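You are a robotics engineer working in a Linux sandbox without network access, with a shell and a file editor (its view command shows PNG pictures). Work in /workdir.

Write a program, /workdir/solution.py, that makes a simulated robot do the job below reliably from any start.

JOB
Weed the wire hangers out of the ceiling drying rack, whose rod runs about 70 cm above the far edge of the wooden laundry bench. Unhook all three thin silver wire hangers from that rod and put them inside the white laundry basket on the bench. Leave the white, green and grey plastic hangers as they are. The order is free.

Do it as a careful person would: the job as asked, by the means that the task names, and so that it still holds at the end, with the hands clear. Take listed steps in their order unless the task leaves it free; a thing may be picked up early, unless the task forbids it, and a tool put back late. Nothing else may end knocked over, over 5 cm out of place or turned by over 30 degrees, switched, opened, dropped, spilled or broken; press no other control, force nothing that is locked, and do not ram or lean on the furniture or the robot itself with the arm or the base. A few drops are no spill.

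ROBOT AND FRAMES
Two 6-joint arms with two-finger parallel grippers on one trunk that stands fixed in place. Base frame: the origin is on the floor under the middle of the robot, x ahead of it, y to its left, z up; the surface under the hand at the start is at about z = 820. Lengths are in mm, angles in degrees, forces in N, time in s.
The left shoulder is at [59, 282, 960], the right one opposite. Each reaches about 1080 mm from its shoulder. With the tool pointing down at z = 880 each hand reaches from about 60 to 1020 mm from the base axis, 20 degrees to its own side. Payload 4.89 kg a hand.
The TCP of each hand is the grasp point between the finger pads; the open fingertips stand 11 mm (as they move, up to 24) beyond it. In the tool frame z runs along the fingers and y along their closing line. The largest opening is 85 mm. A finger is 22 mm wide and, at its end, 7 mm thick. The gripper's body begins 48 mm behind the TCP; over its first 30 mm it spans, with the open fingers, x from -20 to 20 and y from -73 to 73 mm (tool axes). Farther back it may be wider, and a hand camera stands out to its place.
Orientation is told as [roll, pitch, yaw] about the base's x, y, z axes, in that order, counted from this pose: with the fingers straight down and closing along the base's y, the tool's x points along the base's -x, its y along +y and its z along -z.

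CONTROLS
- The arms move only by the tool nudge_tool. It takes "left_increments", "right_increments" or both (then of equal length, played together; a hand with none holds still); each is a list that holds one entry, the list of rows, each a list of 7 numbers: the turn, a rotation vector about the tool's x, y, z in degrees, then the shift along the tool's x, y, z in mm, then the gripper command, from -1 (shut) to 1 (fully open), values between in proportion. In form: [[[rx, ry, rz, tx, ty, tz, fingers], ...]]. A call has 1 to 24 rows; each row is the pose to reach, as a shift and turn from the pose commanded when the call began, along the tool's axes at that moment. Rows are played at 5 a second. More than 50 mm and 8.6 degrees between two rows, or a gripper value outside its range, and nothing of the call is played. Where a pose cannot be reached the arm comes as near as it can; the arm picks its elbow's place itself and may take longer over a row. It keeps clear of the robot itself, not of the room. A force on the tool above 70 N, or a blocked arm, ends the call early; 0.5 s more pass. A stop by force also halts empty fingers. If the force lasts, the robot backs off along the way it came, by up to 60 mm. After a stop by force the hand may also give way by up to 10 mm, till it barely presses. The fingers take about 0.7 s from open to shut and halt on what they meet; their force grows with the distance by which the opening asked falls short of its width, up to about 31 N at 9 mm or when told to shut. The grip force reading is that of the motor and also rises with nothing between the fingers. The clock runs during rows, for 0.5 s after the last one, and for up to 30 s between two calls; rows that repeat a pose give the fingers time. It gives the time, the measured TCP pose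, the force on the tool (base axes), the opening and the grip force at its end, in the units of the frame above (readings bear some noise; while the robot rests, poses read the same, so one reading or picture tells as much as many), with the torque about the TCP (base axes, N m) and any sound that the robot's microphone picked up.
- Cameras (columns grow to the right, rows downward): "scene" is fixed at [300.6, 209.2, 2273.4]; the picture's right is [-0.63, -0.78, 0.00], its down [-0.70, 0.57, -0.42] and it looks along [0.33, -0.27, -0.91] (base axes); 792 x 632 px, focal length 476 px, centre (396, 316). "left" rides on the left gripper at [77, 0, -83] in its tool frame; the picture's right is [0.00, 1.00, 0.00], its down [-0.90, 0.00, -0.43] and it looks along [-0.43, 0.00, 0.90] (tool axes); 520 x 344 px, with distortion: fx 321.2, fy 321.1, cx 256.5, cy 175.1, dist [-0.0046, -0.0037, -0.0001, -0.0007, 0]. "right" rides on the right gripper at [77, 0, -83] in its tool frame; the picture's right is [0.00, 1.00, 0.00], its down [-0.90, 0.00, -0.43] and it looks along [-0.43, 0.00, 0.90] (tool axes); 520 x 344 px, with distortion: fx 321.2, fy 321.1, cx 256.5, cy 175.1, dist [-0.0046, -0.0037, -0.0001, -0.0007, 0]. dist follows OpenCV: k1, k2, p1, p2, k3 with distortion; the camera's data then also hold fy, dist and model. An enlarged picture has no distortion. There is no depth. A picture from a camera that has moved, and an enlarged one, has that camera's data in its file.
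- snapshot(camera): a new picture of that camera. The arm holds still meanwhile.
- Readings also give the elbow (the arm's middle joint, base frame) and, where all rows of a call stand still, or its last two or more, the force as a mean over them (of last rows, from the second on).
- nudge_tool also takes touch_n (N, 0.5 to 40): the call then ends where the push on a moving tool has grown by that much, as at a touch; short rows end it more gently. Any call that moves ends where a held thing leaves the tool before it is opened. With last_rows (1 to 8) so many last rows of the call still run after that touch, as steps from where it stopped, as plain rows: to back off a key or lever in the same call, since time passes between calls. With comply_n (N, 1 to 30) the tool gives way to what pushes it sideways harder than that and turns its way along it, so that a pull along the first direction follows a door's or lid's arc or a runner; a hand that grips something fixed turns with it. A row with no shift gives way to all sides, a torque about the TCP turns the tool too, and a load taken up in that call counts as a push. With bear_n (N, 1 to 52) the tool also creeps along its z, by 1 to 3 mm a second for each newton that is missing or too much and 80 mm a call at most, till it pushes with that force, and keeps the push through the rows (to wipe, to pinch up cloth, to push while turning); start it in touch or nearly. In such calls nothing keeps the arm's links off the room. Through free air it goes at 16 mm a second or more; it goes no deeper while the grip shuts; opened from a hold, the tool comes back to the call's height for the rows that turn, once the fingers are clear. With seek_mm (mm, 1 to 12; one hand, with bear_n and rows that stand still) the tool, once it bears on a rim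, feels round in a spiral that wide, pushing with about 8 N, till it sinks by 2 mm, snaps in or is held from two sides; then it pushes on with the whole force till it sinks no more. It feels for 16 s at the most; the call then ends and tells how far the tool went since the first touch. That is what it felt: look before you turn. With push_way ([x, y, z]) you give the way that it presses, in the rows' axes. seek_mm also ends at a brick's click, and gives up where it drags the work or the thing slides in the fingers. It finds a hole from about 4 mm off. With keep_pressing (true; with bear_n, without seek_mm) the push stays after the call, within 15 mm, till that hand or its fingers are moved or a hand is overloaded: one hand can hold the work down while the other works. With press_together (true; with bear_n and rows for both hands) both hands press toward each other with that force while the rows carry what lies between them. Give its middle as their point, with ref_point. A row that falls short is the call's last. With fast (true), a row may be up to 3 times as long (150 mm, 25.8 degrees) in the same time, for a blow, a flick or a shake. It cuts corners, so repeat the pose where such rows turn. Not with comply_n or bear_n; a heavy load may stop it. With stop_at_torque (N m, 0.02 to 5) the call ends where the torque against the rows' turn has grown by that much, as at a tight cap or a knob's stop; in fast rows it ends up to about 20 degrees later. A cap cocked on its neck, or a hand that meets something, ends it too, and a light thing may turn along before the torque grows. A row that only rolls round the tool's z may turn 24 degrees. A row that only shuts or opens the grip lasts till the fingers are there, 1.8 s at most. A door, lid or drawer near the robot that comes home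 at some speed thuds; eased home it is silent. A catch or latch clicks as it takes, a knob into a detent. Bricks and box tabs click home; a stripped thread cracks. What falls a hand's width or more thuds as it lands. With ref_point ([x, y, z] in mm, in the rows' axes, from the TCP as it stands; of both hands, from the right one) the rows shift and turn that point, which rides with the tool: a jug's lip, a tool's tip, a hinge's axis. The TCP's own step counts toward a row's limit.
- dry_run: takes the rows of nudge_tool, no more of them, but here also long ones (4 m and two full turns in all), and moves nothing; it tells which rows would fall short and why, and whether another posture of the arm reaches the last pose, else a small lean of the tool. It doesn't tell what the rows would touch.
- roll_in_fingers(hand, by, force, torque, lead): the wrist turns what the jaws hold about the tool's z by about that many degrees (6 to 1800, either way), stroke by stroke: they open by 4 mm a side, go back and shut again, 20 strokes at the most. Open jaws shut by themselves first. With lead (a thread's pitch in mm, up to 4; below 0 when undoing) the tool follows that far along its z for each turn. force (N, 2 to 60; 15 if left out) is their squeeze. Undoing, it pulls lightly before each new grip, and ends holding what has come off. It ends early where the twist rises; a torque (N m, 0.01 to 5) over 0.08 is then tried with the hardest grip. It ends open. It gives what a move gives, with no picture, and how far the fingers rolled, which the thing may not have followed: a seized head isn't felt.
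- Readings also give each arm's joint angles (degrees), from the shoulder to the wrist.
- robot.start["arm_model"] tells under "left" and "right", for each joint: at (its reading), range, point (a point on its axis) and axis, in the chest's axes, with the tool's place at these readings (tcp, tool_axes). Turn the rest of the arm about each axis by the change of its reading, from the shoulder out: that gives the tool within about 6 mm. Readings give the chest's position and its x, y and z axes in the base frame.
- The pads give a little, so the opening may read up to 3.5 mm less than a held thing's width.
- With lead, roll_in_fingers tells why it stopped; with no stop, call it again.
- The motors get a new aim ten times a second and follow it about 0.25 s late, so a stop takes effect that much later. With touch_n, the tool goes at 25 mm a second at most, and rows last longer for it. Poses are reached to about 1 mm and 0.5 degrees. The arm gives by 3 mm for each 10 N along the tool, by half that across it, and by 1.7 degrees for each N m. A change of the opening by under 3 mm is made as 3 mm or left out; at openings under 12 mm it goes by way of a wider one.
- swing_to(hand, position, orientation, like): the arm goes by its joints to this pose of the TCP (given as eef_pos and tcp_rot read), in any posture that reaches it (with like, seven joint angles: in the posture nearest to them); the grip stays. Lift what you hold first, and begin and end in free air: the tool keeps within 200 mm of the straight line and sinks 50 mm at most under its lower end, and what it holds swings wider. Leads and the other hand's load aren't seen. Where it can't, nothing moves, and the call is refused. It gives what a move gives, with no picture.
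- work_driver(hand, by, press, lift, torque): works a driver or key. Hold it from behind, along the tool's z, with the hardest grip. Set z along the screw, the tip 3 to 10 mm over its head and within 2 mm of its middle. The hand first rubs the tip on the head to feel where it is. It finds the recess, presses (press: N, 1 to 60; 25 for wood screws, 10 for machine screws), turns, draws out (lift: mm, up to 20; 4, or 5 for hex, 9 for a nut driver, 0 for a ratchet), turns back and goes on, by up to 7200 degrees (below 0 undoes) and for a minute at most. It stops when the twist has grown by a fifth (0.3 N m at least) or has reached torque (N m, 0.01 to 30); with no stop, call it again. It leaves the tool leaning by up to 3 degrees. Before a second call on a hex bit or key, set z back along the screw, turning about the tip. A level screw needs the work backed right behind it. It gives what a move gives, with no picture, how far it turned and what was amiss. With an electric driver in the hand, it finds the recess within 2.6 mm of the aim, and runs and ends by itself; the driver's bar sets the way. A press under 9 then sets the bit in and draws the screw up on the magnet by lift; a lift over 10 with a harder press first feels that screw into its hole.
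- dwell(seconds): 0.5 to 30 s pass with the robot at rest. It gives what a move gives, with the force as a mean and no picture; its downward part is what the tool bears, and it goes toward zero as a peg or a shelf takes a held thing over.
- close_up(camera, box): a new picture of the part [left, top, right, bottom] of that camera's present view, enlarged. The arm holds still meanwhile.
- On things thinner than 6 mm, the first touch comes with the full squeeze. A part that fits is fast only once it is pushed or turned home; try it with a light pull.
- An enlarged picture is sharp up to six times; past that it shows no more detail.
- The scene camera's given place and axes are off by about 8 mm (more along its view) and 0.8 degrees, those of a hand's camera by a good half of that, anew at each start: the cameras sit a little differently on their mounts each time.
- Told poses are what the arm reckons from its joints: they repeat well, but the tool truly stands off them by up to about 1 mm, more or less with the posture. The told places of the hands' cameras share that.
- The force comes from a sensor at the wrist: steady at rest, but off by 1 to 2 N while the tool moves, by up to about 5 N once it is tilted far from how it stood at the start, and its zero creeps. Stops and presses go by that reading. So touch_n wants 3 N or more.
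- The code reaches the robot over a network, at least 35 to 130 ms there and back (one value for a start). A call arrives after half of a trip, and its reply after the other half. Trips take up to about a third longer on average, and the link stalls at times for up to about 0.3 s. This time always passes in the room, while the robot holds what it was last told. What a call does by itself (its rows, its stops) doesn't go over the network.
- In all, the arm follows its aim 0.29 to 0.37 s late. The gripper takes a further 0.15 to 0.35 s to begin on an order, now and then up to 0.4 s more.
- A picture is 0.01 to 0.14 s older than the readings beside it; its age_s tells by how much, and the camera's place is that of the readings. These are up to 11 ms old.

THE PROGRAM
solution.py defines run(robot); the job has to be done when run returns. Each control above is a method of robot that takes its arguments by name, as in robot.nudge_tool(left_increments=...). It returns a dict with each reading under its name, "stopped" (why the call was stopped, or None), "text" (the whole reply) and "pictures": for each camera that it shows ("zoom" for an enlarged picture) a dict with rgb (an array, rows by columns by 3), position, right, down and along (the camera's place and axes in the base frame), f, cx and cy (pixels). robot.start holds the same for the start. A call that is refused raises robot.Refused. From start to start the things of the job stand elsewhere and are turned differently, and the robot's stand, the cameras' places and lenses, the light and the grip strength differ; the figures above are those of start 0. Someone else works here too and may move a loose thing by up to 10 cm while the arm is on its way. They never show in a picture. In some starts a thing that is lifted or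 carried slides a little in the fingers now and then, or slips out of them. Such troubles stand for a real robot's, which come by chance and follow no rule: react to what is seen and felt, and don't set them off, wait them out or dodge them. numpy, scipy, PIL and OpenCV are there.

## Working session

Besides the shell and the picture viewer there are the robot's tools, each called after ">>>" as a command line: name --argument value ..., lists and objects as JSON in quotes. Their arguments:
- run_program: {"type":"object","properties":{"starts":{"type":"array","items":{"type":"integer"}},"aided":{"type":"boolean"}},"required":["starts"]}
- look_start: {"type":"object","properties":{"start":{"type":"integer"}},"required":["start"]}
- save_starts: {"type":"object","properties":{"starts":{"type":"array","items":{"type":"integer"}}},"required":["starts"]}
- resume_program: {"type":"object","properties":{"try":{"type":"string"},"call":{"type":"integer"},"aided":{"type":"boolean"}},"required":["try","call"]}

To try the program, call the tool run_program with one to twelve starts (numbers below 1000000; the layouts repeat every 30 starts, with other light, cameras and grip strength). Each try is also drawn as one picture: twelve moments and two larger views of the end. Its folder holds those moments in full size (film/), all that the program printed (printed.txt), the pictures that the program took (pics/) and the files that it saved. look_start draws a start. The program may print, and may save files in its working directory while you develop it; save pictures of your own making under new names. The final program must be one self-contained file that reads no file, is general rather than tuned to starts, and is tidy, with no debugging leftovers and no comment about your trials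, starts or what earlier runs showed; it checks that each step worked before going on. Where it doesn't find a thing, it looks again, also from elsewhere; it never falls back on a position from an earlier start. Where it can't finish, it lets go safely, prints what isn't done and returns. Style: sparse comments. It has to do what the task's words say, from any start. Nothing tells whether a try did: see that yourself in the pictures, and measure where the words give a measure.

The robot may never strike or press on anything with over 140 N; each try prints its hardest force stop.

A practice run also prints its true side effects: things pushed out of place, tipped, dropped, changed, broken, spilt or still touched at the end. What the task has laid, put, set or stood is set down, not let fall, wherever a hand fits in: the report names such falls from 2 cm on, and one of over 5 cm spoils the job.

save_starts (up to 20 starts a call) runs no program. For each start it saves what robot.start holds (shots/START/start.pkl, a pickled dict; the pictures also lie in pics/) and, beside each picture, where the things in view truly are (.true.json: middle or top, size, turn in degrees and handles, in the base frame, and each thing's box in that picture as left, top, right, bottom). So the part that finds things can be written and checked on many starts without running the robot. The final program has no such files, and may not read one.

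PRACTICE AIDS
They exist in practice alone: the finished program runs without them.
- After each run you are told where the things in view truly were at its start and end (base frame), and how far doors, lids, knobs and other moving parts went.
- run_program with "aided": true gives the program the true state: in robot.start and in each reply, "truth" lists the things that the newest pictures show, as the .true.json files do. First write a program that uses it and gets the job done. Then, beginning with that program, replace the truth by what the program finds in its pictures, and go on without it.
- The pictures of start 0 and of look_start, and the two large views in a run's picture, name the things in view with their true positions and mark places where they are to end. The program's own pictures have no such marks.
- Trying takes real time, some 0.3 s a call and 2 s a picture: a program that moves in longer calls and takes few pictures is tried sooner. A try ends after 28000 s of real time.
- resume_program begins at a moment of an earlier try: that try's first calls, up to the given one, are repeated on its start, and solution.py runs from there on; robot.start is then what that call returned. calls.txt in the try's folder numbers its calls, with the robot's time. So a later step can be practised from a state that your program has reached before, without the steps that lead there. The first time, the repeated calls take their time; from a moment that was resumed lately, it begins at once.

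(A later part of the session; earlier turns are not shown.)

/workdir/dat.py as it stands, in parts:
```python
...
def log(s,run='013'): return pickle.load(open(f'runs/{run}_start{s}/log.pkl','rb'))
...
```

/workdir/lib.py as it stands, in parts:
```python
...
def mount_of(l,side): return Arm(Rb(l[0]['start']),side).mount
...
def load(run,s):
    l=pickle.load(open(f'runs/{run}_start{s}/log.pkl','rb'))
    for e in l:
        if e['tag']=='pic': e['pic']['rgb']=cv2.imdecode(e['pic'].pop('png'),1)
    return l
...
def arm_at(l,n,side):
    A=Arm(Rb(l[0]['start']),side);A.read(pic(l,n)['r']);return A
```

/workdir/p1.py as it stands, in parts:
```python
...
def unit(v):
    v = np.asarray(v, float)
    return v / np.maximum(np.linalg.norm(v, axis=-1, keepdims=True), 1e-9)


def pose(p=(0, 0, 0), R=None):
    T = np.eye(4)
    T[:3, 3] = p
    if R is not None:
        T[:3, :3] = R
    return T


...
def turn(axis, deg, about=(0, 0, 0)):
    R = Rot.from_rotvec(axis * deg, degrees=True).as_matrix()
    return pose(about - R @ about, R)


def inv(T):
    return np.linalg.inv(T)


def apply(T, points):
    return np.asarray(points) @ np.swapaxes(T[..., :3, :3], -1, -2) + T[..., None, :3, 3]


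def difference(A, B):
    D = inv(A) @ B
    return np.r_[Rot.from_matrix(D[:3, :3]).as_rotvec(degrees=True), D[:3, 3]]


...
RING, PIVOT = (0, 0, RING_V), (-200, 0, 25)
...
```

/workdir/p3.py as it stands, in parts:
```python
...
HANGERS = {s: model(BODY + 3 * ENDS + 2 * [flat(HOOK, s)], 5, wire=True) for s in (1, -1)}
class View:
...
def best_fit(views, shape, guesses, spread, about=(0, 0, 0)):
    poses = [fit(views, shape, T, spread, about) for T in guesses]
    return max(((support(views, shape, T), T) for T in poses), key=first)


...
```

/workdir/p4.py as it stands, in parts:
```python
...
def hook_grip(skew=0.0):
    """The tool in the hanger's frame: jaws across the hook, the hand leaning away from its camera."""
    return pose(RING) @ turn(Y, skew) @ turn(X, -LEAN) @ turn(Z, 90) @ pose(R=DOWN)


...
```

```bash
cd /workdir && cat > u10.py <<'E'
from lib import *
import glob,sys
rows=[]
for f in sorted(glob.glob('runs/%s_*/log.pkl'%sys.argv[1])):
    run,s=f.split('/')[1].split('_start')
    try: l=load(run,s)
    except: continue
    m=mount_of(l,'left');k=0
    for e in l:
        if e['tag']=='pic': p=e
        if e['tag']=='hold': A=arm_at(l,p['n'],'left');H0=e['H'];T0=A.tool;w0=A.width
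        if e['tag']=='flat':
            hook=(1,-1,1)[k];k+=1
            A=arm_at(l,p['n'],'left');T1=A.tool;L0=inv(T0)@H0;d0=difference(inv(hook_grip())@pose(RING),L0@pose(RING))
            w=[x for x in p['truth'] if x['name']=='wire hanger' and 840<x['foot_top_z'][1]<1200]
            used=Rot.from_matrix((T1@inv(T0))[:3,:3])
            if not w or A.width<46: rows.append((-d0[1]*hook,f'{run}/{s} h{hook:+} skew*h {-d0[1]*hook:5.1f} twist*h {d0[2]*hook:5.1f} w {w0} {A.width} LOST'));continue
            w=w[0];v=View(p['pic'],m)
            # guess: ring at the tool, centre at the true centre
            z=unit(T1[:3,3]-w['centre']);best=(-1,None);gs=[]
            x0=unit(H0[:3,0]-z*(H0[:3,0]@z));G=pose(T1[:3,3],np.column_stack([x0,np.cross(z,x0),z]))@inv(pose(RING))
            sc,H1=best_fit([v],HANGERS[hook],[G@turn(Z,a) for a in (-18,-9,0,9,18)],(2,2,4,2,3,3),RING)
            L1=inv(T1)@H1;r=Rot.from_matrix((inv(L0)@L1)[:3,:3]).as_rotvec(degrees=True);ax=unit(r)*np.sign(r[0])
            yh=inv(L1)[:3,1];yh*=np.sign(yh[0])
            rows.append((-d0[1]*hook,f'{run}/{s} h{hook:+} skew*h {-d0[1]*hook:5.1f} twist*h {d0[2]*hook:5.1f} w {w0} {A.width} sc {sc:.2f} slant*h {-np.degrees(ax[2])*hook:5.1f} out*h {np.degrees(ax[1])*hook:5.1f} end skew*h {-np.degrees(yh[2])*hook:5.1f} twist*h {np.degrees(yh[1])*hook:5.1f} barroll {np.degrees(np.arcsin(H1[2,0])):5.1f} ring {apply(L1,[RING])[0]}'))
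for r in sorted(rows): print(r[1])
E
python u10.py '02[3457]'
```

```text
025/27 h+1 skew*h -13.9 twist*h   2.7 w 52.4 30.5 LOST
023/7 h-1 skew*h -11.4 twist*h  -2.3 w 52.4 52.0 sc 0.73 slant*h  -3.8 out*h  -4.9 end skew*h  -7.4 twist*h -14.5 barroll   8.4 ring [-2.5  2.3  8.2]
027/61 h+1 skew*h -10.8 twist*h   1.5 w 53.1 52.8 sc 0.49 slant*h   2.7 out*h   3.5 end skew*h   4.5 twist*h -10.6 barroll  -3.9 ring [-4.2  3.   0.6]
025/41 h+1 skew*h -10.7 twist*h   4.5 w 52.2 38.9 LOST
027/48 h-1 skew*h -10.5 twist*h  -4.8 w 52.0 51.7 sc 0.52 slant*h  -7.8 out*h   2.4 end skew*h  -8.8 twist*h  -1.1 barroll  -4.2 ring [ 4.5  2.2 -7.7]
025/25 h-1 skew*h -10.5 twist*h   2.3 w 52.4 0.0 LOST
027/29 h+1 skew*h -10.4 twist*h  -0.7 w 52.4 52.0 sc 0.58 slant*h  -1.3 out*h  -4.2 end skew*h  -0.8 twist*h -14.3 barroll  -7.0 ring [-2.3 -0.7  3.1]
027/48 h+1 skew*h  -9.8 twist*h   0.5 w 52.4 51.3 sc 0.43 slant*h   2.5 out*h  -5.8 end skew*h   7.2 twist*h -17.9 barroll -12.9 ring [-1.7 -0.5  3.2]
027/28 h+1 skew*h  -9.3 twist*h   6.7 w 52.0 0.0 LOST
027/41 h+1 skew*h  -9.2 twist*h  -1.1 w 52.5 52.2 sc 0.67 slant*h   0.1 out*h  -2.4 end skew*h  -0.3 twist*h -12.2 barroll  -6.4 ring [-7.8  0.6  4.2]
027/25 h-1 skew*h  -8.6 twist*h  -1.0 w 52.4 52.1 sc 0.60 slant*h   1.2 out*h  -4.5 end skew*h   2.5 twist*h -15.4 barroll   9.8 ring [-4.9 -0.3  4.9]
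027/41 h-1 skew*h  -8.6 twist*h   2.0 w 52.5 35.1 LOST
025/26 h+1 skew*h  -8.3 twist*h  -4.2 w 52.2 52.2 sc 0.60 slant*h  -7.8 out*h   3.2 end skew*h  -8.4 twist*h   2.3 barroll   8.9 ring [ 2.1 -0.9 -1.7]
027/41 h+1 skew*h  -8.1 twist*h   0.2 w 52.5 50.3 sc 0.71 slant*h   3.9 out*h  -0.5 end skew*h   9.6 twist*h -10.9 barroll  -7.4 ring [ 3.5  4.5 -4.1]
025/26 h+1 skew*h  -7.9 twist*h  -3.7 w 52.5 52.2 sc 0.51 slant*h  -4.1 out*h   0.7 end skew*h  -4.9 twist*h  -4.0 barroll   1.3 ring [-7.2  0.   8.8]
025/31 h-1 skew*h  -7.5 twist*h  -1.2 w 52.5 52.5 sc 0.45 slant*h   6.9 out*h  -5.4 end skew*h   0.7 twist*h -19.8 barroll  12.7 ring [-2.2 -2.6  0.1]
025/25 h+1 skew*h  -7.2 twist*h   1.4 w 52.4 51.6 sc 0.55 slant*h   4.9 out*h   0.1 end skew*h   9.9 twist*h -10.9 barroll  -2.6 ring [-6.6  2.1  8.6]
027/29 h+1 skew*h  -6.8 twist*h  -1.1 w 52.4 52.7 sc 0.60 slant*h   3.5 out*h  -2.0 end skew*h   5.9 twist*h -12.5 barroll  -6.6 ring [-3.1  0.5  3.1]
025/41 h-1 skew*h  -6.3 twist*h   1.1 w 52.5 7.0 LOST
027/28 h-1 skew*h  -5.8 twist*h  -1.6 w 52.4 51.3 sc 0.58 slant*h   5.4 out*h  -7.5 end skew*h   6.8 twist*h -21.2 barroll  20.1 ring [-2.7 -0.3  3. ]
025/27 h+1 skew*h  -5.6 twist*h   2.1 w 52.4 52.1 sc 0.53 slant*h   7.0 out*h  -1.7 end skew*h  14.4 twist*h -11.6 barroll  -7.2 ring [-3.6  1.2  2.4]
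023/7 h+1 skew*h  -5.2 twist*h   0.6 w 52.7 52.7 sc 0.66 slant*h   2.2 out*h   3.2 end skew*h   8.4 twist*h  -2.5 barroll   1.6 ring [-2.3  2.4  4.3]
025/41 h+1 skew*h  -5.0 twist*h   0.5 w 52.9 52.2 sc 0.71 slant*h   6.9 out*h  -0.8 end skew*h  10.9 twist*h -11.8 barroll  -7.5 ring [-5.1  1.3  4.3]
025/20 h-1 skew*h  -4.7 twist*h   0.7 w 52.9 52.0 sc 0.52 slant*h   6.0 out*h  -2.9 end skew*h  11.3 twist*h -12.2 barroll  10.8 ring [-1.2  0.2  2.8]
025/27 h-1 skew*h  -4.6 twist*h   1.0 w 52.9 52.4 sc 0.54 slant*h   7.4 out*h  -5.6 end skew*h  10.4 twist*h -17.8 barroll  15.7 ring [-2.9  0.7  0.4]
025/31 h+1 skew*h  -4.6 twist*h   2.9 w 52.5 50.8 sc 0.56 slant*h   6.4 out*h  -2.2 end skew*h   8.8 twist*h -12.7 barroll  -9.2 ring [-2.9  2.6  3.5]
023/19 h-1 skew*h  -4.4 twist*h   0.6 w 52.8 52.5 sc 0.51 slant*h   5.9 out*h  -4.9 end skew*h   5.9 twist*h -15.9 barroll  12.0 ring [-1.3  0.8  0.8]
025/25 h+1 skew*h  -3.6 twist*h   2.0 w 52.9 52.4 sc 0.67 slant*h   6.1 out*h  -1.0 end skew*h  10.2 twist*h  -9.7 barroll  -7.3 ring [-5.  -0.   3.3]
023/15 h+1 skew*h  -3.0 twist*h   0.8 w 53.2 53.2 sc 0.71 slant*h   2.9 out*h   0.6 end skew*h   6.9 twist*h  -4.0 barroll  -2.2 ring [-1.7  0.5 -0.1]
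027/47 h+1 skew*h  -2.5 twist*h   0.3 w 53.2 53.2 sc 0.62 slant*h   4.4 out*h  -1.1 end skew*h   5.9 twist*h  -7.8 barroll  -7.5 ring [-2.1 -0.1 -0.5]
023/7 h+1 skew*h  -2.4 twist*h   1.0 w 53.0 53.0 sc 0.49 slant*h  -0.7 out*h   3.0 end skew*h   3.5 twist*h   2.4 barroll   5.0 ring [ 1.3  2.8 -0.6]
025/42 h+1 skew*h  -1.7 twist*h   0.0 w 52.7 52.7 sc 0.48 slant*h  -0.5 out*h   8.4 end skew*h   8.0 twist*h   9.1 barroll  13.7 ring [-2.1  5.2 -0.4]
027/25 h+1 skew*h  -1.0 twist*h  -0.8 w 52.9 52.9 sc 0.59 slant*h   5.1 out*h  -0.4 end skew*h   7.1 twist*h  -6.3 barroll  -4.9 ring [-3.   0.2  1.8]
024/0 h-1 skew*h  -0.9 twist*h   0.2 w 53.2 53.2 sc 0.40 slant*h  -4.0 out*h   8.5 end skew*h   4.2 twist*h  12.8 barroll -18.4 ring [0.  0.1 1.7]
025/23 h-1 skew*h  -0.7 twist*h  -0.1 w 53.3 53.3 sc 0.62 slant*h   6.2 out*h  -1.9 end skew*h   7.7 twist*h  -8.9 barroll   5.0 ring [-2.6  0.1  1.1]
024/1 h-1 skew*h  -0.7 twist*h  -0.2 w 53.2 52.8 sc 0.42 slant*h   1.1 out*h   5.0 end skew*h   5.7 twist*h   2.8 barroll  -6.1 ring [-0.2 -1.1 -6.9]
024/0 h+1 skew*h  -0.6 twist*h  -0.2 w 53.2 53.2 sc 0.53 slant*h   6.8 out*h  -2.1 end skew*h   6.8 twist*h  -9.9 barroll  -5.1 ring [-3.9 -1.   0.1]
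027/61 h+1 skew*h  -0.3 twist*h   0.1 w 53.1 53.1 sc 0.54 slant*h   4.0 out*h   3.7 end skew*h   7.2 twist*h  -1.1 barroll   5.2 ring [-0.6  1.5 -0.2]
027/61 h-1 skew*h  -0.3 twist*h  -0.5 w 53.1 53.1 sc 0.47 slant*h   4.5 out*h   1.0 end skew*h   4.6 twist*h  -3.8 barroll   0.0 ring [ 1.3 -1.9 -1.3]
024/1 h+1 skew*h  -0.2 twist*h  -0.2 w 53.2 53.2 sc 0.56 slant*h  -0.9 out*h  10.9 end skew*h   9.8 twist*h   9.5 barroll  15.5 ring [ 1.2  3.6 -1.7]
027/23 h+1 skew*h  -0.0 twist*h  -0.0 w 53.3 53.3 sc 0.70 slant*h   4.3 out*h   0.1 end skew*h   6.1 twist*h  -3.8 barroll  -3.1 ring [-3.4  0.5  2.4]
023/10 h-1 skew*h   0.2 twist*h  -0.3 w 53.1 53.1 sc 0.59 slant*h   4.0 out*h  -1.0 end skew*h   4.7 twist*h  -5.0 barroll   4.5 ring [-1.9 -0.4  0. ]
027/23 h-1 skew*h   0.2 twist*h  -0.2 w 53.3 53.3 sc 0.62 slant*h   6.7 out*h  -3.2 end skew*h   6.8 twist*h -10.5 barroll   6.6 ring [-2.1  0.4  1.2]
027/28 h+1 skew*h   0.3 twist*h  -0.1 w 53.1 53.1 sc 0.59 slant*h   5.1 out*h   0.2 end skew*h   7.7 twist*h  -3.8 barroll  -0.3 ring [-2.3  0.9  0.2]
025/42 h-1 skew*h   0.5 twist*h   0.0 w 53.3 53.3 sc 0.59 slant*h   2.7 out*h   3.0 end skew*h   6.2 twist*h   2.2 barroll  -6.7 ring [ 0.2 -2.8 -0.8]
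027/48 h+1 skew*h   0.7 twist*h  -0.3 w 53.0 53.0 sc 0.57 slant*h   6.4 out*h   0.4 end skew*h   9.0 twist*h  -4.8 barroll   0.2 ring [-1.   1.3 -2.2]
023/15 h+1 skew*h   0.8 twist*h  -0.0 w 53.2 53.2 sc 0.58 slant*h   4.9 out*h  -5.3 end skew*h   1.3 twist*h -10.9 barroll  -8.6 ring [-3.5 -0.9  3.5]
027/29 h-1 skew*h   0.8 twist*h  -0.9 w 53.0 53.0 sc 0.63 slant*h   4.6 out*h  -3.3 end skew*h   2.4 twist*h  -8.5 barroll   6.6 ring [-2.9  0.7 -1.1]
025/42 h+1 skew*h   0.8 twist*h  -0.2 w 52.4 52.4 sc 0.62 slant*h   6.3 out*h   3.2 end skew*h  11.1 twist*h  -0.8 barroll   3.9 ring [-1.2  2.5 -1.4]
025/23 h+1 skew*h   1.0 twist*h  -0.2 w 53.3 53.3 sc 0.63 slant*h   3.9 out*h   0.4 end skew*h   5.5 twist*h  -2.1 barroll  -2.4 ring [-1.  -0.1  1.5]
023/10 h+1 skew*h   1.4 twist*h  -0.1 w 53.1 53.1 sc 0.61 slant*h   6.9 out*h  -1.0 end skew*h   8.3 twist*h  -6.5 barroll  -2.3 ring [-1.8 -0.4 -0.3]
027/47 h-1 skew*h   1.4 twist*h  -1.0 w 53.2 53.2 sc 0.62 slant*h   3.8 out*h   1.9 end skew*h   5.5 twist*h   0.1 barroll  -4.5 ring [-1.2 -2.6  0.7]
027/47 h+1 skew*h   1.5 twist*h   0.0 w 53.2 53.2 sc 0.58 slant*h   2.9 out*h   2.4 end skew*h   5.7 twist*h   2.1 barroll   1.7 ring [-2.7  1.2  1. ]
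027/25 h+1 skew*h   1.8 twist*h  -0.7 w 53.2 53.2 sc 0.68 slant*h   6.0 out*h  -1.6 end skew*h   5.7 twist*h  -6.3 barroll  -6.4 ring [-3.7 -0.4  1.7]
027/23 h+1 skew*h   2.1 twist*h  -0.5 w 53.3 53.3 sc 0.53 slant*h   9.5 out*h  -4.0 end skew*h   9.7 twist*h -12.6 barroll -13.5 ring [-2.3  0.2  8.6]
025/23 h+1 skew*h   2.1 twist*h  -0.1 w 53.3 53.6 sc 0.69 slant*h   3.5 out*h   1.6 end skew*h   5.4 twist*h   0.8 barroll   2.3 ring [-3.8  0.4  4.6]
025/20 h+1 skew*h   2.5 twist*h  -0.3 w 53.2 53.2 sc 0.59 slant*h   7.1 out*h  -0.7 end skew*h   8.2 twist*h  -5.3 barroll  -1.8 ring [-1.8 -0.2  1.4]
025/26 h-1 skew*h   2.7 twist*h  -0.2 w 52.9 52.9 sc 0.57 slant*h   9.1 out*h  -2.8 end skew*h   9.8 twist*h  -9.9 barroll   8.7 ring [-0.8 -0.3 -1. ]
024/0 h+1 skew*h   3.0 twist*h  -1.3 w 53.2 53.2 sc 0.50 slant*h   2.8 out*h   5.5 end skew*h   6.8 twist*h   6.7 barroll  11.1 ring [-5.1  4.9  2.5]
023/10 h+1 skew*h   3.4 twist*h  -0.5 w 53.1 53.1 sc 0.52 slant*h   5.4 out*h  -1.1 end skew*h   4.8 twist*h  -3.7 barroll  -0.5 ring [-1.9 -0.1  0.1]
025/20 h+1 skew*h   3.6 twist*h  -0.5 w 53.2 53.6 sc 0.58 slant*h   6.1 out*h  -1.5 end skew*h   5.7 twist*h  -4.7 barroll  -1.8 ring [-4.1 -0.3  5.5]
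023/19 h+1 skew*h   3.6 twist*h  -0.3 w 53.1 53.1 sc 0.58 slant*h   5.4 out*h   1.3 end skew*h   7.0 twist*h   0.0 barroll   3.4 ring [-2.9  1.   1. ]
023/19 h+1 skew*h   3.7 twist*h   0.1 w 53.1 53.1 sc 0.51 slant*h   4.6 out*h   1.5 end skew*h   6.4 twist*h   1.4 barroll   4.5 ring [-1.2  1.8  1. ]
023/15 h-1 skew*h   4.0 twist*h  -0.4 w 53.2 53.2 sc 0.64 slant*h   3.4 out*h   3.0 end skew*h   5.6 twist*h   4.5 barroll  -8.2 ring [ 0.5 -1.2 -0.3]
025/31 h+1 skew*h   5.0 twist*h  -0.4 w 53.2 53.2 sc 0.52 slant*h   1.9 out*h   7.6 end skew*h   9.1 twist*h  10.6 barroll  14.1 ring [-3.6  1.1 -1.2]
```

```bash
cd /workdir && cat mk.sh && wc -l p*.py dev.py && cat p4.py
```

```text
#!/bin/sh
cd /workdir
if [ "$1" = final ]; then cat p1.py p2.py p3.py p4.py p5.py | grep -v '#DBG' > solution.py; else cat p1.py p2.py p3.py p4.py p5.py dev.py > solution.py; fi
python -c "import ast;ast.parse(open('solution.py').read())" && wc -l solution.py
  202 p1.py
   60 p2.py
  215 p3.py
  222 p4.py
  270 p5.py
   40 dev.py
 1009 total


# ---------------------------------------------------------------- planning

END_GRIP = shift(-164, 0, 60) @ level(0, 24) @ shift(z=-5)
WATCH, HOVER = shift(-65, 0, -120), shift(z=38)
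LEAN, LANDING_TILT = 18.0, 8.0
PARK = pose((155, -280, 1630)) @ level(0, 70) @ shift(z=242)
STANDBY = pose((380, 300, 1390), DOWN)
TRUNK = np.array([(-85, 0, z, 30) for z in range(1000, 1400, 50)] + [(-90, y, 1470, 95) for y in (-80, 0, 80)])


def hook_grip(skew=0.0):
    """The tool in the hanger's frame: jaws across the hook, the hand leaning away from its camera."""
    return pose(RING) @ turn(Y, skew) @ turn(X, -LEAN) @ turn(Z, 90) @ pose(R=DOWN)


def tipping(foot, skew, tipped=80, lean=0, slant=0, steps=1):
    """Tool poses that tip a hanger over its lower edge while the hook swivels about an axis of that slant."""
    axis = turn(Y, slant)[:3, 0]
    return [foot @ shift(y=drag) @ turn(X, -a) @ shift(z=-FOOT_V) @ turn(axis, a - b + LEAN, RING) @ hook_grip(skew)
            for a, b, drag in np.linspace((LANDING_TILT, LANDING_TILT + LEAN, 0), (tipped, lean, 6), steps + 1)]


def around_end(H, angle, swivel):
    """The fingertips to both sides of the end of a hanger that has gone by `angle` of its swivel."""
    return H @ turn(Z, angle) @ turn(Z, swivel - angle, PIVOT) @ shift(z=-8) @ END_GRIP @ shift(z=-35)


def unhooking(H, hook):
    """Tool poses that take the hook up, over the rod, down beside it and away."""
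    aside = 47 if hook > 0 else 56
    path = [(0, 0), (0, 14), (0, 17), (4, 26), (11, 34), (24, 46), (40, 45), (aside, 28), (aside, -42)]
    return [H @ shift(hook * u, 0, v) @ END_GRIP for u, v in path] + [H @ shift(-65, 0, -45) @ END_GRIP]


def looking(eye, target):
    """The tool, camera on top, that shows the target a little above the fingers."""
    d = np.subtract(target, eye)
    az, el = np.degrees([np.arctan2(d[1], d[0]), np.arctan2(d[2], np.hypot(*d[:2]))])
    return pose(eye) @ level(az, el + 18) @ shift(-77, 0, 83)


def upright(p):
    return pose(p[:3]) @ turn(Z, p[3]) @ turn(Y, p[4]) @ turn(X, p[5])


def bearings(H):
    return np.r_[H[:3, 3], Rot.from_matrix(H[:3, :3]).as_euler("ZYX", degrees=True)]


class Room:
    def __init__(self):
        self.basket = None
        self.rod = None

    def gap(self, balls, other=None, rack=True):
        gaps = [ball_gap(balls, TRUNK)]
        if self.basket is not None:
            gaps.append(basket_gap(self.basket, balls))
        if self.rod is not None and rack:
            d = self.rod - (240, 213) - balls[:, [0, 2]]
            gaps.append((np.linalg.norm(np.maximum(d, 0), axis=1) + np.minimum(d.max(1), 0) - balls[:, 3]).min())
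        if other is not None:
            gaps.append(ball_gap(balls, other) - 15)
        return min(gaps)

    def follow(self, kin, q, poses, load=None, bent=0, **options):
        """The least clearance along these poses, with the elbow that far bent, and the joint angles at their end."""
        least, bent = np.inf, min(bent, q[3] - 1)
        for T in poses:
            q, before = kin.inverse(T, q), q
            if q is None or q[3] < bent or np.abs(q - before).max() > 45:
                return -np.inf, before
            least = min(least, self.gap(kin.balls(q, load), **options))
        return least, q

    def route(self, arm, goal, other):
        kin = arm.kin
        q = kin.posture(goal)
        if q is None:
            raise Trouble(f"the {arm.side} hand cannot reach its goal")

        def by_joints(a, b):
            return [kin.forward(v)[0] for v in np.linspace(a, b, int(np.abs(b - a).max() / 7) + 2)[1:]]

        def ways():
            if arm.q[5] * q[5] > 0 and abs(q[6] - arm.q[6]) < 170:
                yield line(arm.tool, [goal], 40, 7)
            yield by_joints(arm.q, q)
            for swing, lift, fold in ((0, -15, 0), (0, 0, -20), (0, -25, 15), (0, -20, -15), (20, -10, 0)):
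                via = (arm.q + q) / 2 + [swing, lift, 0, fold, 0, 0, 0]
                yield by_joints(arm.q, via) + by_joints(via, q)

        wanted = min([35] + [self.gap(kin.balls(v, arm.load), other) - 3 for v in (arm.q, q)])
        best = (-np.inf, None)
        for way in ways():
            best = max(best, (self.follow(kin, arm.q, way, arm.load, other=other)[0], way), key=first)
            if best[0] >= wanted:
                break
        if best[0] < 12: note("route gap", arm.side, best[0], wanted)  #DBG
        if best[0] < min(wanted - 5, 0):
            raise Trouble(f"the {arm.side} arm has no free way")
        return best[1][:-1] + [goal]

    def carry(self, kin, q, start, goal, other=None):
        """A way on which the hanger keeps hanging straight, turned whichever way round the wrist allows."""
        grip, a, b = hook_grip(), bearings(start), bearings(goal)
        short = (b[3] - a[3] + 180) % 360 - 180
        ways = []
        for spin, sink, part in itertools.product((short, short - 360 * np.sign(short)), (0, 35), (1, 0.6, 0.3, 0)):
            b[3] = a[3] + spin
            low = np.r_[a[:3] - sink * Z, a[3], 0, 0] if sink else a
            spun = np.r_[low[:3] + part * (b - low)[:3], b[3], part * b[4:]]
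            way = [upright(p) @ grip for s, e in ((a, low), (low, spun), (spun, b))
                   for p in np.linspace(s, e, int(np.linalg.norm((e - s) / np.repeat([30, 7], 3))) + 2)[1:]]
            gap = self.follow(kin, q, way, inv(grip), other=other, bent=16)[0]
            ways.append((gap, way))
            if gap > 20:
                break
        return max(ways, key=first)

    def way_down(self, kin, q, foot, skew, slants):
        """How flat the arm has room to lay the hanger, best about the first of the slants."""
        ways = []
        for tipped in range(82, 49, -4):
            for lean, slant in itertools.product((0, -7, -14, -21), slants):
                gap = self.follow(kin, q, tipping(foot, skew, tipped, lean, slant, 4), bent=12)[0]
                score = 3 * min(gap, 6) + min(gap, 14) + 0.1 * gap + tipped - 0.4 * abs(slant - slants[0])
                ways.append((score, gap, (tipped, lean, slant)))
            if max(ways)[1] > 14:
                break
        return max(ways)

    def landing(self, arm, foot, skew, hook):
        """The skew to land with, as near to the grip's own as the arm has room for, and the way down from there."""
        plans = []
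        for tried in np.linspace(skew, 0, int(abs(skew) / 3) + 2):
            stand, slant = tipping(foot, tried)[0], 0.7 * tried + 5 * hook
            gap, q = self.follow(arm.kin, arm.q, line(arm.tool, [HOVER @ stand, stand], 40, 7), bent=12)
            if gap > 0:
                score, gap, how = self.way_down(arm.kin, q, foot, tried, [slant, slant / 2, 0])
                plans.append((score - abs(tried - skew), gap, tried, how))
        _, gap, skew, how = max(plans, default=(0, -np.inf, 0, 0))
        note("landing", [(round(max(p[1], -99)), round(p[2]), p[3][0]) for p in plans])  #DBG
        if gap < 0:
            raise Trouble("the floor of the basket is out of reach")
        return skew, tipping(foot, skew, *how, 24)

    def swivel_plan(self, kin, H, hook):
        """How far to turn a hanger on its hook so that the upper arm stays clear of the basket."""
        plans = []
        for angle in (0, 7, -7, -14, -21):
            T = H @ turn(Z, angle)
            q = kin.posture(T @ END_GRIP)
            if q is not None and (angle == 0 or -22 < bearings(T)[3] < 6):
                gap = self.follow(kin, q, unhooking(T, hook)[-4:], rack=False)[0]
                plans.append((min(gap, 14) - 0.1 * abs(angle), gap, angle))
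        _, gap, angle = max(plans, default=(0, -np.inf, 0))
        note("swivel", gap, angle)  #DBG
        if gap < -25:
            raise Trouble("a hanger is out of reach")
        return angle

    def retreat(self, arm, H, other):
        """Out of the rack and down, for a hanger that hung at H."""
        ways = []
        for yaw, aside in ((0, -20), (-10, -20), (-20, -20), (-20, 20), (10, -20)):
            places = [shift(-170, -20, -60), shift(-300, aside, -120) @ turn(Z, yaw) @ turn(Y, 12)]
            way = line(arm.tool, [H @ T @ END_GRIP for T in places], 25, 5)
            gap = self.follow(arm.kin, arm.q, way[1:], inv(END_GRIP), other=other, rack=False)[0]
            ways.append((min(gap, 22), way))
        note("retreat", [round(max(w[0], -99)) for w in ways])  #DBG
        return max(ways, key=first)[1]

    def lay_plan(self, kin):
        """How a hanger that hangs from this arm enters the basket, lands on edge and is tipped flat."""
        plans, grip = [], hook_grip()
        for side, along in itertools.product((0, 180), (0, 20, -20)):
            spot = turn(Z, side) @ shift(along, -102 + 0.5 * abs(along), FLOOR_Z)
            foot = self.basket @ spot
            landing = tipping(foot, 0)[0]
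            q = kin.posture(landing)
            if q is None:
                continue
            ways_in = []
            for tilt in (0, 12, -12, 22, -22, 30, -30):
                entry = foot @ shift(tilt, 30, RIM_Z - FLOOR_Z + 62 + 2.6 * abs(tilt)) @ turn(Y, tilt)
                way = line(landing, [HOVER @ landing, entry @ grip], 60, 10)
                gap, end = self.follow(kin, q, way)
                gap = min([gap] + [self.gap(hanger_balls(T @ inv(grip))) + 12 for T in way])
                ways_in.append((min(gap, 22) + 0.3 * min(end[3], 35) - 0.05 * abs(tilt), gap, entry, end[6]))
            score_in, gap_in, entry, wrist = max(ways_in, key=first)
            score_down, gap_down, _ = self.way_down(kin, q, foot, 0, [0])
            if min(gap_in, gap_down) > 0:
                score = score_in + score_down - 0.2 * abs(along) - 0.025 * abs(wrist)
                plans.append((score, SimpleNamespace(spot=spot, entry=entry, wrist=wrist)))
                plans[-1][1].dbg = (foot[:2, 1], np.array([gap_in, gap_down, along, bearings(entry)[4], *_, wrist]))  #DBG
        if not plans:
            raise Trouble("the floor of the basket is out of reach")
        note("lay", *max(plans, key=first)[1].dbg)  #DBG
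        return max(plans, key=first)[1]

    def meeting(self, giver, taker, lay, held):
        """Where a hanger that is held by its end changes hands."""
        plans = []
        for place in itertools.product((380, 430, 480), (10, 80, 150, 220), (1215, 1260), (30, 45, 60, 75), (12, 22, 32)):
            H = upright((*place, 0))
            give, take = H @ held, H @ hook_grip()
            qg, qt = giver.posture(give), taker.posture(take @ WATCH)
            if qg is None or qt is None or qg[5] > -30 or abs(qt[6]) > 150:
                continue
            gap, q = self.follow(taker, qt, [take @ WATCH, take], other=giver.balls(qg))
            gap = min(gap, self.gap(giver.balls(qg, inv(held))), self.follow(giver, qg, [give @ shift(z=-110)])[0])
            if gap > 5:
                cost = 0.05 * abs(q[6] - lay.wrist) + 0.2 * place[4] + 0.01 * place[1]
                plans.append((min(gap, 35) + 0.3 * min(qt[3], 35) - cost, H, q))
        for wanted, (_, H, q) in itertools.product((15, 0), sorted(plans, key=first, reverse=True)[:25]):
            if self.carry(taker, q, H, lay.entry)[0] > wanted:
                note("meeting", bearings(H), round(_), q)  #DBG
                return H
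        raise Trouble("the hands have no place to meet")
```

```bash
cd /workdir && cat p5.py && cat dev.py && cat sum.sh
```

```text
# ---------------------------------------------------------------- the job

WANTED, SETBACKS = 3, 8
RACK_EYES = [[(500, -150, 1590), (480, -60, 1385), (480, -285, 1330)],
             [(480, -265, 1520), (490, -110, 1500), (490, -25, 1325)]]
BENCH_LOOKS = [(240, 230, 1420, 0), (450, 190, 1340, -30), (300, 290, 1400, 50)]
AJAR = 28.0


class Job:
    """The right hand unhooks each hanger by its end; the left takes it by the hook and lays it down."""

    def __init__(self, robot):
        self.robot = robot
        self.giver, self.taker = Arm(robot, "right"), Arm(robot, "left")
        self.room = Room()
        self.hook = self.lay = self.meeting = None
        self.laid = 0

    def other(self, arm):
        return (self.taker if arm is self.giver else self.giver).balls()

    def go(self, arm, goal, **pace):
        arm.move(*self.room.route(arm, goal, self.other(arm)), **pace)

    def find_basket(self):
        arms = self.giver, self.taker
        near = [View(self.robot.start["pictures"][arm.side], arm.mount) for arm in arms]
        for x, y, z, yaw in BENCH_LOOKS:
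            for arm, side in zip(arms, (-1, 1)):
                arm.move(shift(x, side * y, z) @ turn(Z, side * yaw) @ pose(R=DOWN))
                near.append(arm.look())
            far = [View(self.robot.snapshot(camera="scene")["pictures"]["scene"])]
            fits = baskets_in(near, search_plane(near + far, RIM, RIM_Z, 180))
            scores = [support(near, RIM, T, 3) + 0.5 * best_fit(far, RIM, [T], (0, 0, 1, 12, 12, 0))[0] for T in fits]
            note("basket search", np.round(np.array(scores) * 100), B=fits[np.argmax(scores)])  #DBG
            if max(scores) > 0.35:
                self.room.basket = fits[np.argmax(scores)]
                return
        raise Trouble("the basket was not found")

    def basket_moved(self, view):
        before = self.room.basket
        guesses = [T for T in search_plane([view], RIM, RIM_Z, 180) if apart(before, T)[0] < 120]
        fits = baskets_in([view], [before] + guesses)
        scores = [support([view], RIM, T, 3) + 0.04 * (k == 0) for k, T in enumerate(fits)]
        note("basket check", np.round(np.array(scores) * 100), B=fits[np.argmax(scores)])  #DBG
        if max(scores) > 0.2:
            self.room.basket = fits[np.argmax(scores)]
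        mm, deg = apart(before, self.room.basket)
        return mm > 15 or deg > 4

    def survey(self):
        """The rightmost wire hanger on the rod."""
        arm, room, missing = self.giver, self.room, WANTED - self.laid
        views, found = [], []
        for eyes in RACK_EYES:
            for goal in (looking(eye, (900, -210, 1410)) for eye in eyes):
                q = arm.kin.posture(goal)
                if q is not None and room.gap(arm.kin.balls(q)) > 5:
                    self.go(arm, goal)
                    views.append(arm.look())
            if len(views) < 2:
                continue
            for rod in rod_places(views)[:4] if room.rod is None else [room.rod]:
                found = max(hangers_on(views, rod)[:missing], found, key=len)
                if len(found) == missing:
                    break
            if found:
                found.sort(key=lambda hanger: hanger.pose[1, 3])
                room.rod = np.mean([hanger.pose[[0, 2], 3] for hanger in found], axis=0) + (0, ROD_V)
            if len(found) == missing and found[0].sure:
                break
        if not found:
            raise Trouble("no wire hanger was found on the rod")
        return found[0]

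    def grasp(self, hanger, swivel):
        """Take the near end, after swivelling the hanger between the half-open fingers if need be."""
        arm = self.giver
        way = [around_end(hanger.pose, angle, swivel) for angle in np.linspace(0, swivel, abs(swivel) // 2 + 1)]
        hanger.pose = hanger.pose @ turn(Z, swivel)
        arm.opening = AJAR
        arm.move(way[0] @ shift(z=-50), mm=20)
        arm.move(*way, hanger.pose @ END_GRIP, mm=12)
        arm.fingers(0)
        arm.look(); note("grip", arm.width, H=hanger.pose)  #DBG
        if not 1.5 < arm.width < 6:
            raise Trouble("the right hand missed a hanger")

    def unhook(self, hanger):
        arm = self.giver
        way = line(arm.tool, unhooking(hanger.pose, hanger.hook), 5, 5)
        if not arm.play(way, touch_n=6):
            arm.move(*way[arm.nearest(way)::-1])
            raise Trouble("a hanger did not come off the rod")
        arm.load, self.hook = inv(END_GRIP), hanger.hook
        arm.move(*self.room.retreat(arm, hanger.pose, self.other(arm)))

    def fetch(self):
        giver, taker, room = self.giver, self.taker, self.room
        giver.opening = taker.opening = OPEN
        self.go(taker, STANDBY)
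        hanger = self.survey()
        self.lay = room.lay_plan(taker.kin)
        self.meeting = room.meeting(giver.kin, taker.kin, self.lay, END_GRIP)
        swivel = room.swivel_plan(giver.kin, hanger.pose, hanger.hook)
        self.go(taker, self.meeting @ hook_grip() @ WATCH)
        self.go(giver, shift(-115) @ around_end(hanger.pose, 0, swivel))
        score, hanger.pose = best_fit([giver.look()], HANGERS[hanger.hook], [hanger.pose], (0.3, 0, 1, 0, 4, 1))
        note("pre", round(score, 2), H=hanger.pose)  #DBG
        if score < 0.3:
            raise Trouble("a hanger is no longer where it was seen")
        try:
            self.grasp(hanger, swivel)
            self.unhook(hanger)
        finally:
            if giver.load is None:
                giver.fingers(AJAR)
                giver.attempt(giver.tool @ shift(z=-85), shift(-70) @ giver.tool @ shift(z=-85), mm=15)

    def hand_over(self):
        giver, taker, room = self.giver, self.taker, self.room
        shape, grip = HANGERS[self.hook], hook_grip()
        taker.opening = OPEN
        self.go(giver, self.meeting @ inv(giver.load), mm=30, deg=6)
        views = []
        for aside in (-50, 0):
            self.go(taker, self.meeting @ grip @ WATCH @ shift(aside))
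            views.append(taker.look())
        guesses = [self.meeting @ turn(Y, sag, PIVOT) for sag in range(-6, 31, 6)]
        score, H = best_fit(views, shape, guesses, (1, 3, 1, 5, 3, 5), PIVOT)
        way = line(taker.tool, [H @ grip @ shift(z=-70), H @ grip], 40, 7)
        gap = room.follow(taker.kin, taker.q, way, other=giver.kin.balls(giver.q))[0]
        note("meet", round(score, 2), round(max(gap, -99)), difference(self.meeting, H), H=H)  #DBG
        if score < 0.25:
            self.meeting = shift(-15, 15) @ self.meeting
            raise Trouble("the hanger in the right hand was not seen")
        if gap < 5:
            giver.load = inv(giver.tool) @ H
            self.meeting = room.meeting(giver.kin, taker.kin, self.lay, inv(giver.load))
            self.go(taker, STANDBY)
            raise Trouble("a hanger has sagged in the right hand")
        for back in (70, 25):
            taker.move(H @ grip @ shift(z=-back), mm=25)
            views.append(taker.look())
            H = fit(views, shape, H, (1, 2, 1, 3, 2, 4), RING)
        note("near", H=H)  #DBG
        taker.move(H @ grip, mm=15)
        taker.fingers(0)
        if not taker.spans_hook():
            taker.fingers(OPEN)
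            taker.move(taker.tool @ shift(z=-70))
            raise Trouble("the left hand missed a hook")
        giver.fingers(AJAR)
        giver.load, taker.load = None, inv(grip)
        giver.move(giver.tool @ shift(z=-110))
        giver.opening = OPEN

    def check_hold(self):
        """See how the hanger has rolled and swung in the left hand; gives the grip's skew and the view."""
        arm = self.taker
        if not arm.spans_hook():
            raise Trouble("a hanger has slipped in the left hand")
        view = arm.look()
        guesses = [arm.tool @ arm.load @ turn(Y, roll, RING) for roll in (0, -10, 10)]
        score, H = best_fit([view], HANGERS[self.hook], guesses, (3, 4, 2, 1, 3, 2), RING)
        note("hold", arm.width, round(score, 2), difference(arm.tool @ inv(hook_grip()) @ pose(RING), H @ pose(RING)), H=H)  #DBG
        if score > 0.25:
            arm.load = inv(arm.tool) @ H
        return np.degrees(np.arcsin(arm.load[1, 2])), view

    def bring(self):
        arm, room = self.taker, self.room
        self.go(self.giver, PARK)
        self.check_hold()
        for _ in range(3):
            gap, way = room.carry(arm.kin, arm.q, arm.tool @ inv(hook_grip()), self.lay.entry, self.other(arm))
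            note("carry", round(max(gap, -99)), len(way))  #DBG
            if gap < 0:
                raise Trouble("the left arm has no free way to the basket")
            arm.move(*way)
            skew, view = self.check_hold()
            if not self.basket_moved(view):
                return skew
            self.lay = room.lay_plan(arm.kin)
        raise Trouble("the basket does not stay in its place")

    def land(self, foot, skew):
        """Stand the hanger on the basket's floor; gives the way that tips it flat from there."""
        arm = self.taker
        for _ in range(4):
            skew, arc = self.room.landing(arm, foot, skew, self.hook)
            arm.move(HOVER @ arc[0], mm=30, deg=5)
            arm.attempt(shift(z=-12) @ arc[0], mm=2, touch_n=3)
            if arm.tool[2, 3] > arc[0][2, 3] + 12:
                arm.attempt(arc[0], mm=2, touch_n=10)
            rise = arm.tool[2, 3] - arc[0][2, 3]
            note("down", round(skew), "rise", round(rise))  #DBG
            before, skew = skew, self.check_hold()[0]
            if abs(skew - before) < 3.5:
                break
        return [shift(z=rise * (1 - 0.6 * k / 24)) @ T for k, T in enumerate(arc)]

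    def tip(self, arc):
        arm = self.taker
        arm.attempt(*arc[:12])
        for force in (4, 8):
            reached = arm.nearest(arc)
            if reached > 21 or not arm.spans_hook() or arm.attempt(*arc[reached + 1:], touch_n=force):
                break
            arm.rest()
        arm.look(); note("flat", round(arm.tool[2, 3] - FLOOR_Z), arm.width, [(x['tilt'], x['foot_top_z']) for x in LAST['truth'] or [] if x['name'] == 'wire hanger'])  #DBG
        arm.fingers(70)
        arm.load = None
        arm.attempt(arm.tool @ shift(z=-60))

    def put_away(self):
        arm = self.taker
        skew = self.bring()
        foot = self.room.basket @ self.lay.spot @ shift(y=5 - 5 * self.laid)
        try:
            self.tip(self.land(foot, skew))
        finally:
            arm.move(self.lay.entry @ hook_grip())
        guesses = [foot @ turn(X, -90) @ shift(0, -2, 33) @ turn(Y, angle, RING) for angle in (-16, -8, 0, 8, 16)]
        score, H = best_fit([arm.look()], FRAME, guesses, (0, 4, 0, 12, 2, 12), RING)
        note("free", round(score, 2), H=H)  #DBG
        if score < 0.25:
            raise Trouble("the hanger that was put in the basket was not seen there")
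        self.laid += 1

    def let_go(self, arm):
        """Lower a held hanger till it touches or the arm has no more room, and open."""
        way, q, top = [], arm.q, arm.tool
        for T in line(top, [shift(z=BENCH_Z + 80 - top[2, 3]) @ top], 5, 5):
            gap, q = self.room.follow(arm.kin, q, [T], other=self.other(arm), rack=False)
            if gap < 5:
                break
            way.append(T)
        arm.play(way, touch_n=4)
        arm.fingers(OPEN)
        arm.load = None
        arm.attempt(arm.tool @ shift(z=-60), touch_n=10)

    def next_step(self):
        if self.room.basket is None:
            return self.find_basket
        if self.taker.load is not None:
            return self.put_away
        return self.fetch if self.giver.load is None else self.hand_over


def run(robot):
    job, setbacks = Job(robot), 0
    while job.laid < WANTED and setbacks < SETBACKS:
        try:
            job.next_step()()
        except (Trouble, robot.Refused) as trouble:
            print(f"Setback: {trouble}.")
            note("!! setback", str(trouble))  #DBG
            setbacks += 1
            job.giver.rest()
            job.taker.rest()
    for arm in job.giver, job.taker:
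        if arm.load is not None:
            job.let_go(arm)
    print(f"{'Done' if job.laid == WANTED else 'Not done'}: {job.laid} of {WANTED} wire hangers were laid in the basket.")


import pickle, traceback
np.set_printoptions(precision=1, suppress=True, linewidth=200, legacy='1.25')
LOG, TXT, LAST = [], [], {}
def note(*a, H=None, B=None):
    t = LAST.get('truth'); a = list(a)
    if t and H is not None:
        c = apply(H, [(0, 0, 83)])[0]; w = [x for x in t if x['name'] == 'wire hanger']
        if w:
            x = min(w, key=lambda x: np.linalg.norm(x['centre'] - c))
            a += ['err', (x['centre'] - c) @ H[:3, :3], round((x['yaw'] - bearings(H)[3] + 90) % 180 - 90, 1), x['tilt'], x['foot_top_z']]
    elif H is not None: a += [bearings(H)]
    if B is not None:
        w = [x for x in t or [] if 'laundry' in x['name']]
        a += ['err', w[0]['centre'][:2] - B[:2, 3], round((w[0]['yaw'] - bearings(B)[3] + 90) % 180 - 90, 1)] if w else [bearings(B)[[0, 1, 3]]]
    LOG.append(dict(tag=a[0], args=a[1:], H=H, B=B))
    TXT.append(f"{LAST.get('n', 0):3} {LAST.get('time_s', 0):6.1f} " + ' '.join(map(str, a)))
class Spy:
    def __init__(s, r): s.r = r; s.start = r.start; s.Refused = r.Refused
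    def __getattr__(s, k):
        def f(**kw):
            r = getattr(s.r, k)(**kw)
            LAST['n'] = LAST.get('n', 0) + 1; LAST.update({k: v for k, v in r.items() if k.startswith(('left', 'right', 'time'))})
            if r.get('pictures'):
                LAST['truth'] = r.get('truth')
                for c, p in r['pictures'].items():
                    p = dict(p); p['png'] = cv2.imencode('.png', p.pop('rgb'))[1]
                    LOG.append(dict(tag='pic', cam=c, pic=p, truth=r.get('truth'), n=LAST['n'], r={k: v for k, v in LAST.items() if k.startswith(('left', 'right'))}))
            ex = [l[:110] for l in r['text'].split('\n') if any(w in l for w in ('heard', 'sound', 'leant', 'leaves', 'left the', 'slid'))]
            if ex: note('!!', ex)
            return r
        return f
real_run = run
def run(robot):
    LOG.append(dict(tag='start', start=dict(robot.start))); LAST['truth'] = robot.start.get('truth')
    try: real_run(Spy(robot))
    except Exception: print(traceback.format_exc()[-900:])
    finally:
        pickle.dump(LOG, open('log.pkl', 'wb')); open('log.txt', 'w').write('\n'.join(TXT) + '\n')
#!/bin/sh
for d in /workdir/runs/$1_start*; do echo "== $d"; grep -h -E "${2:-!!|route gap|short right|short left [^s]|free}" $d/log.txt | cut -c1-170; done
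```

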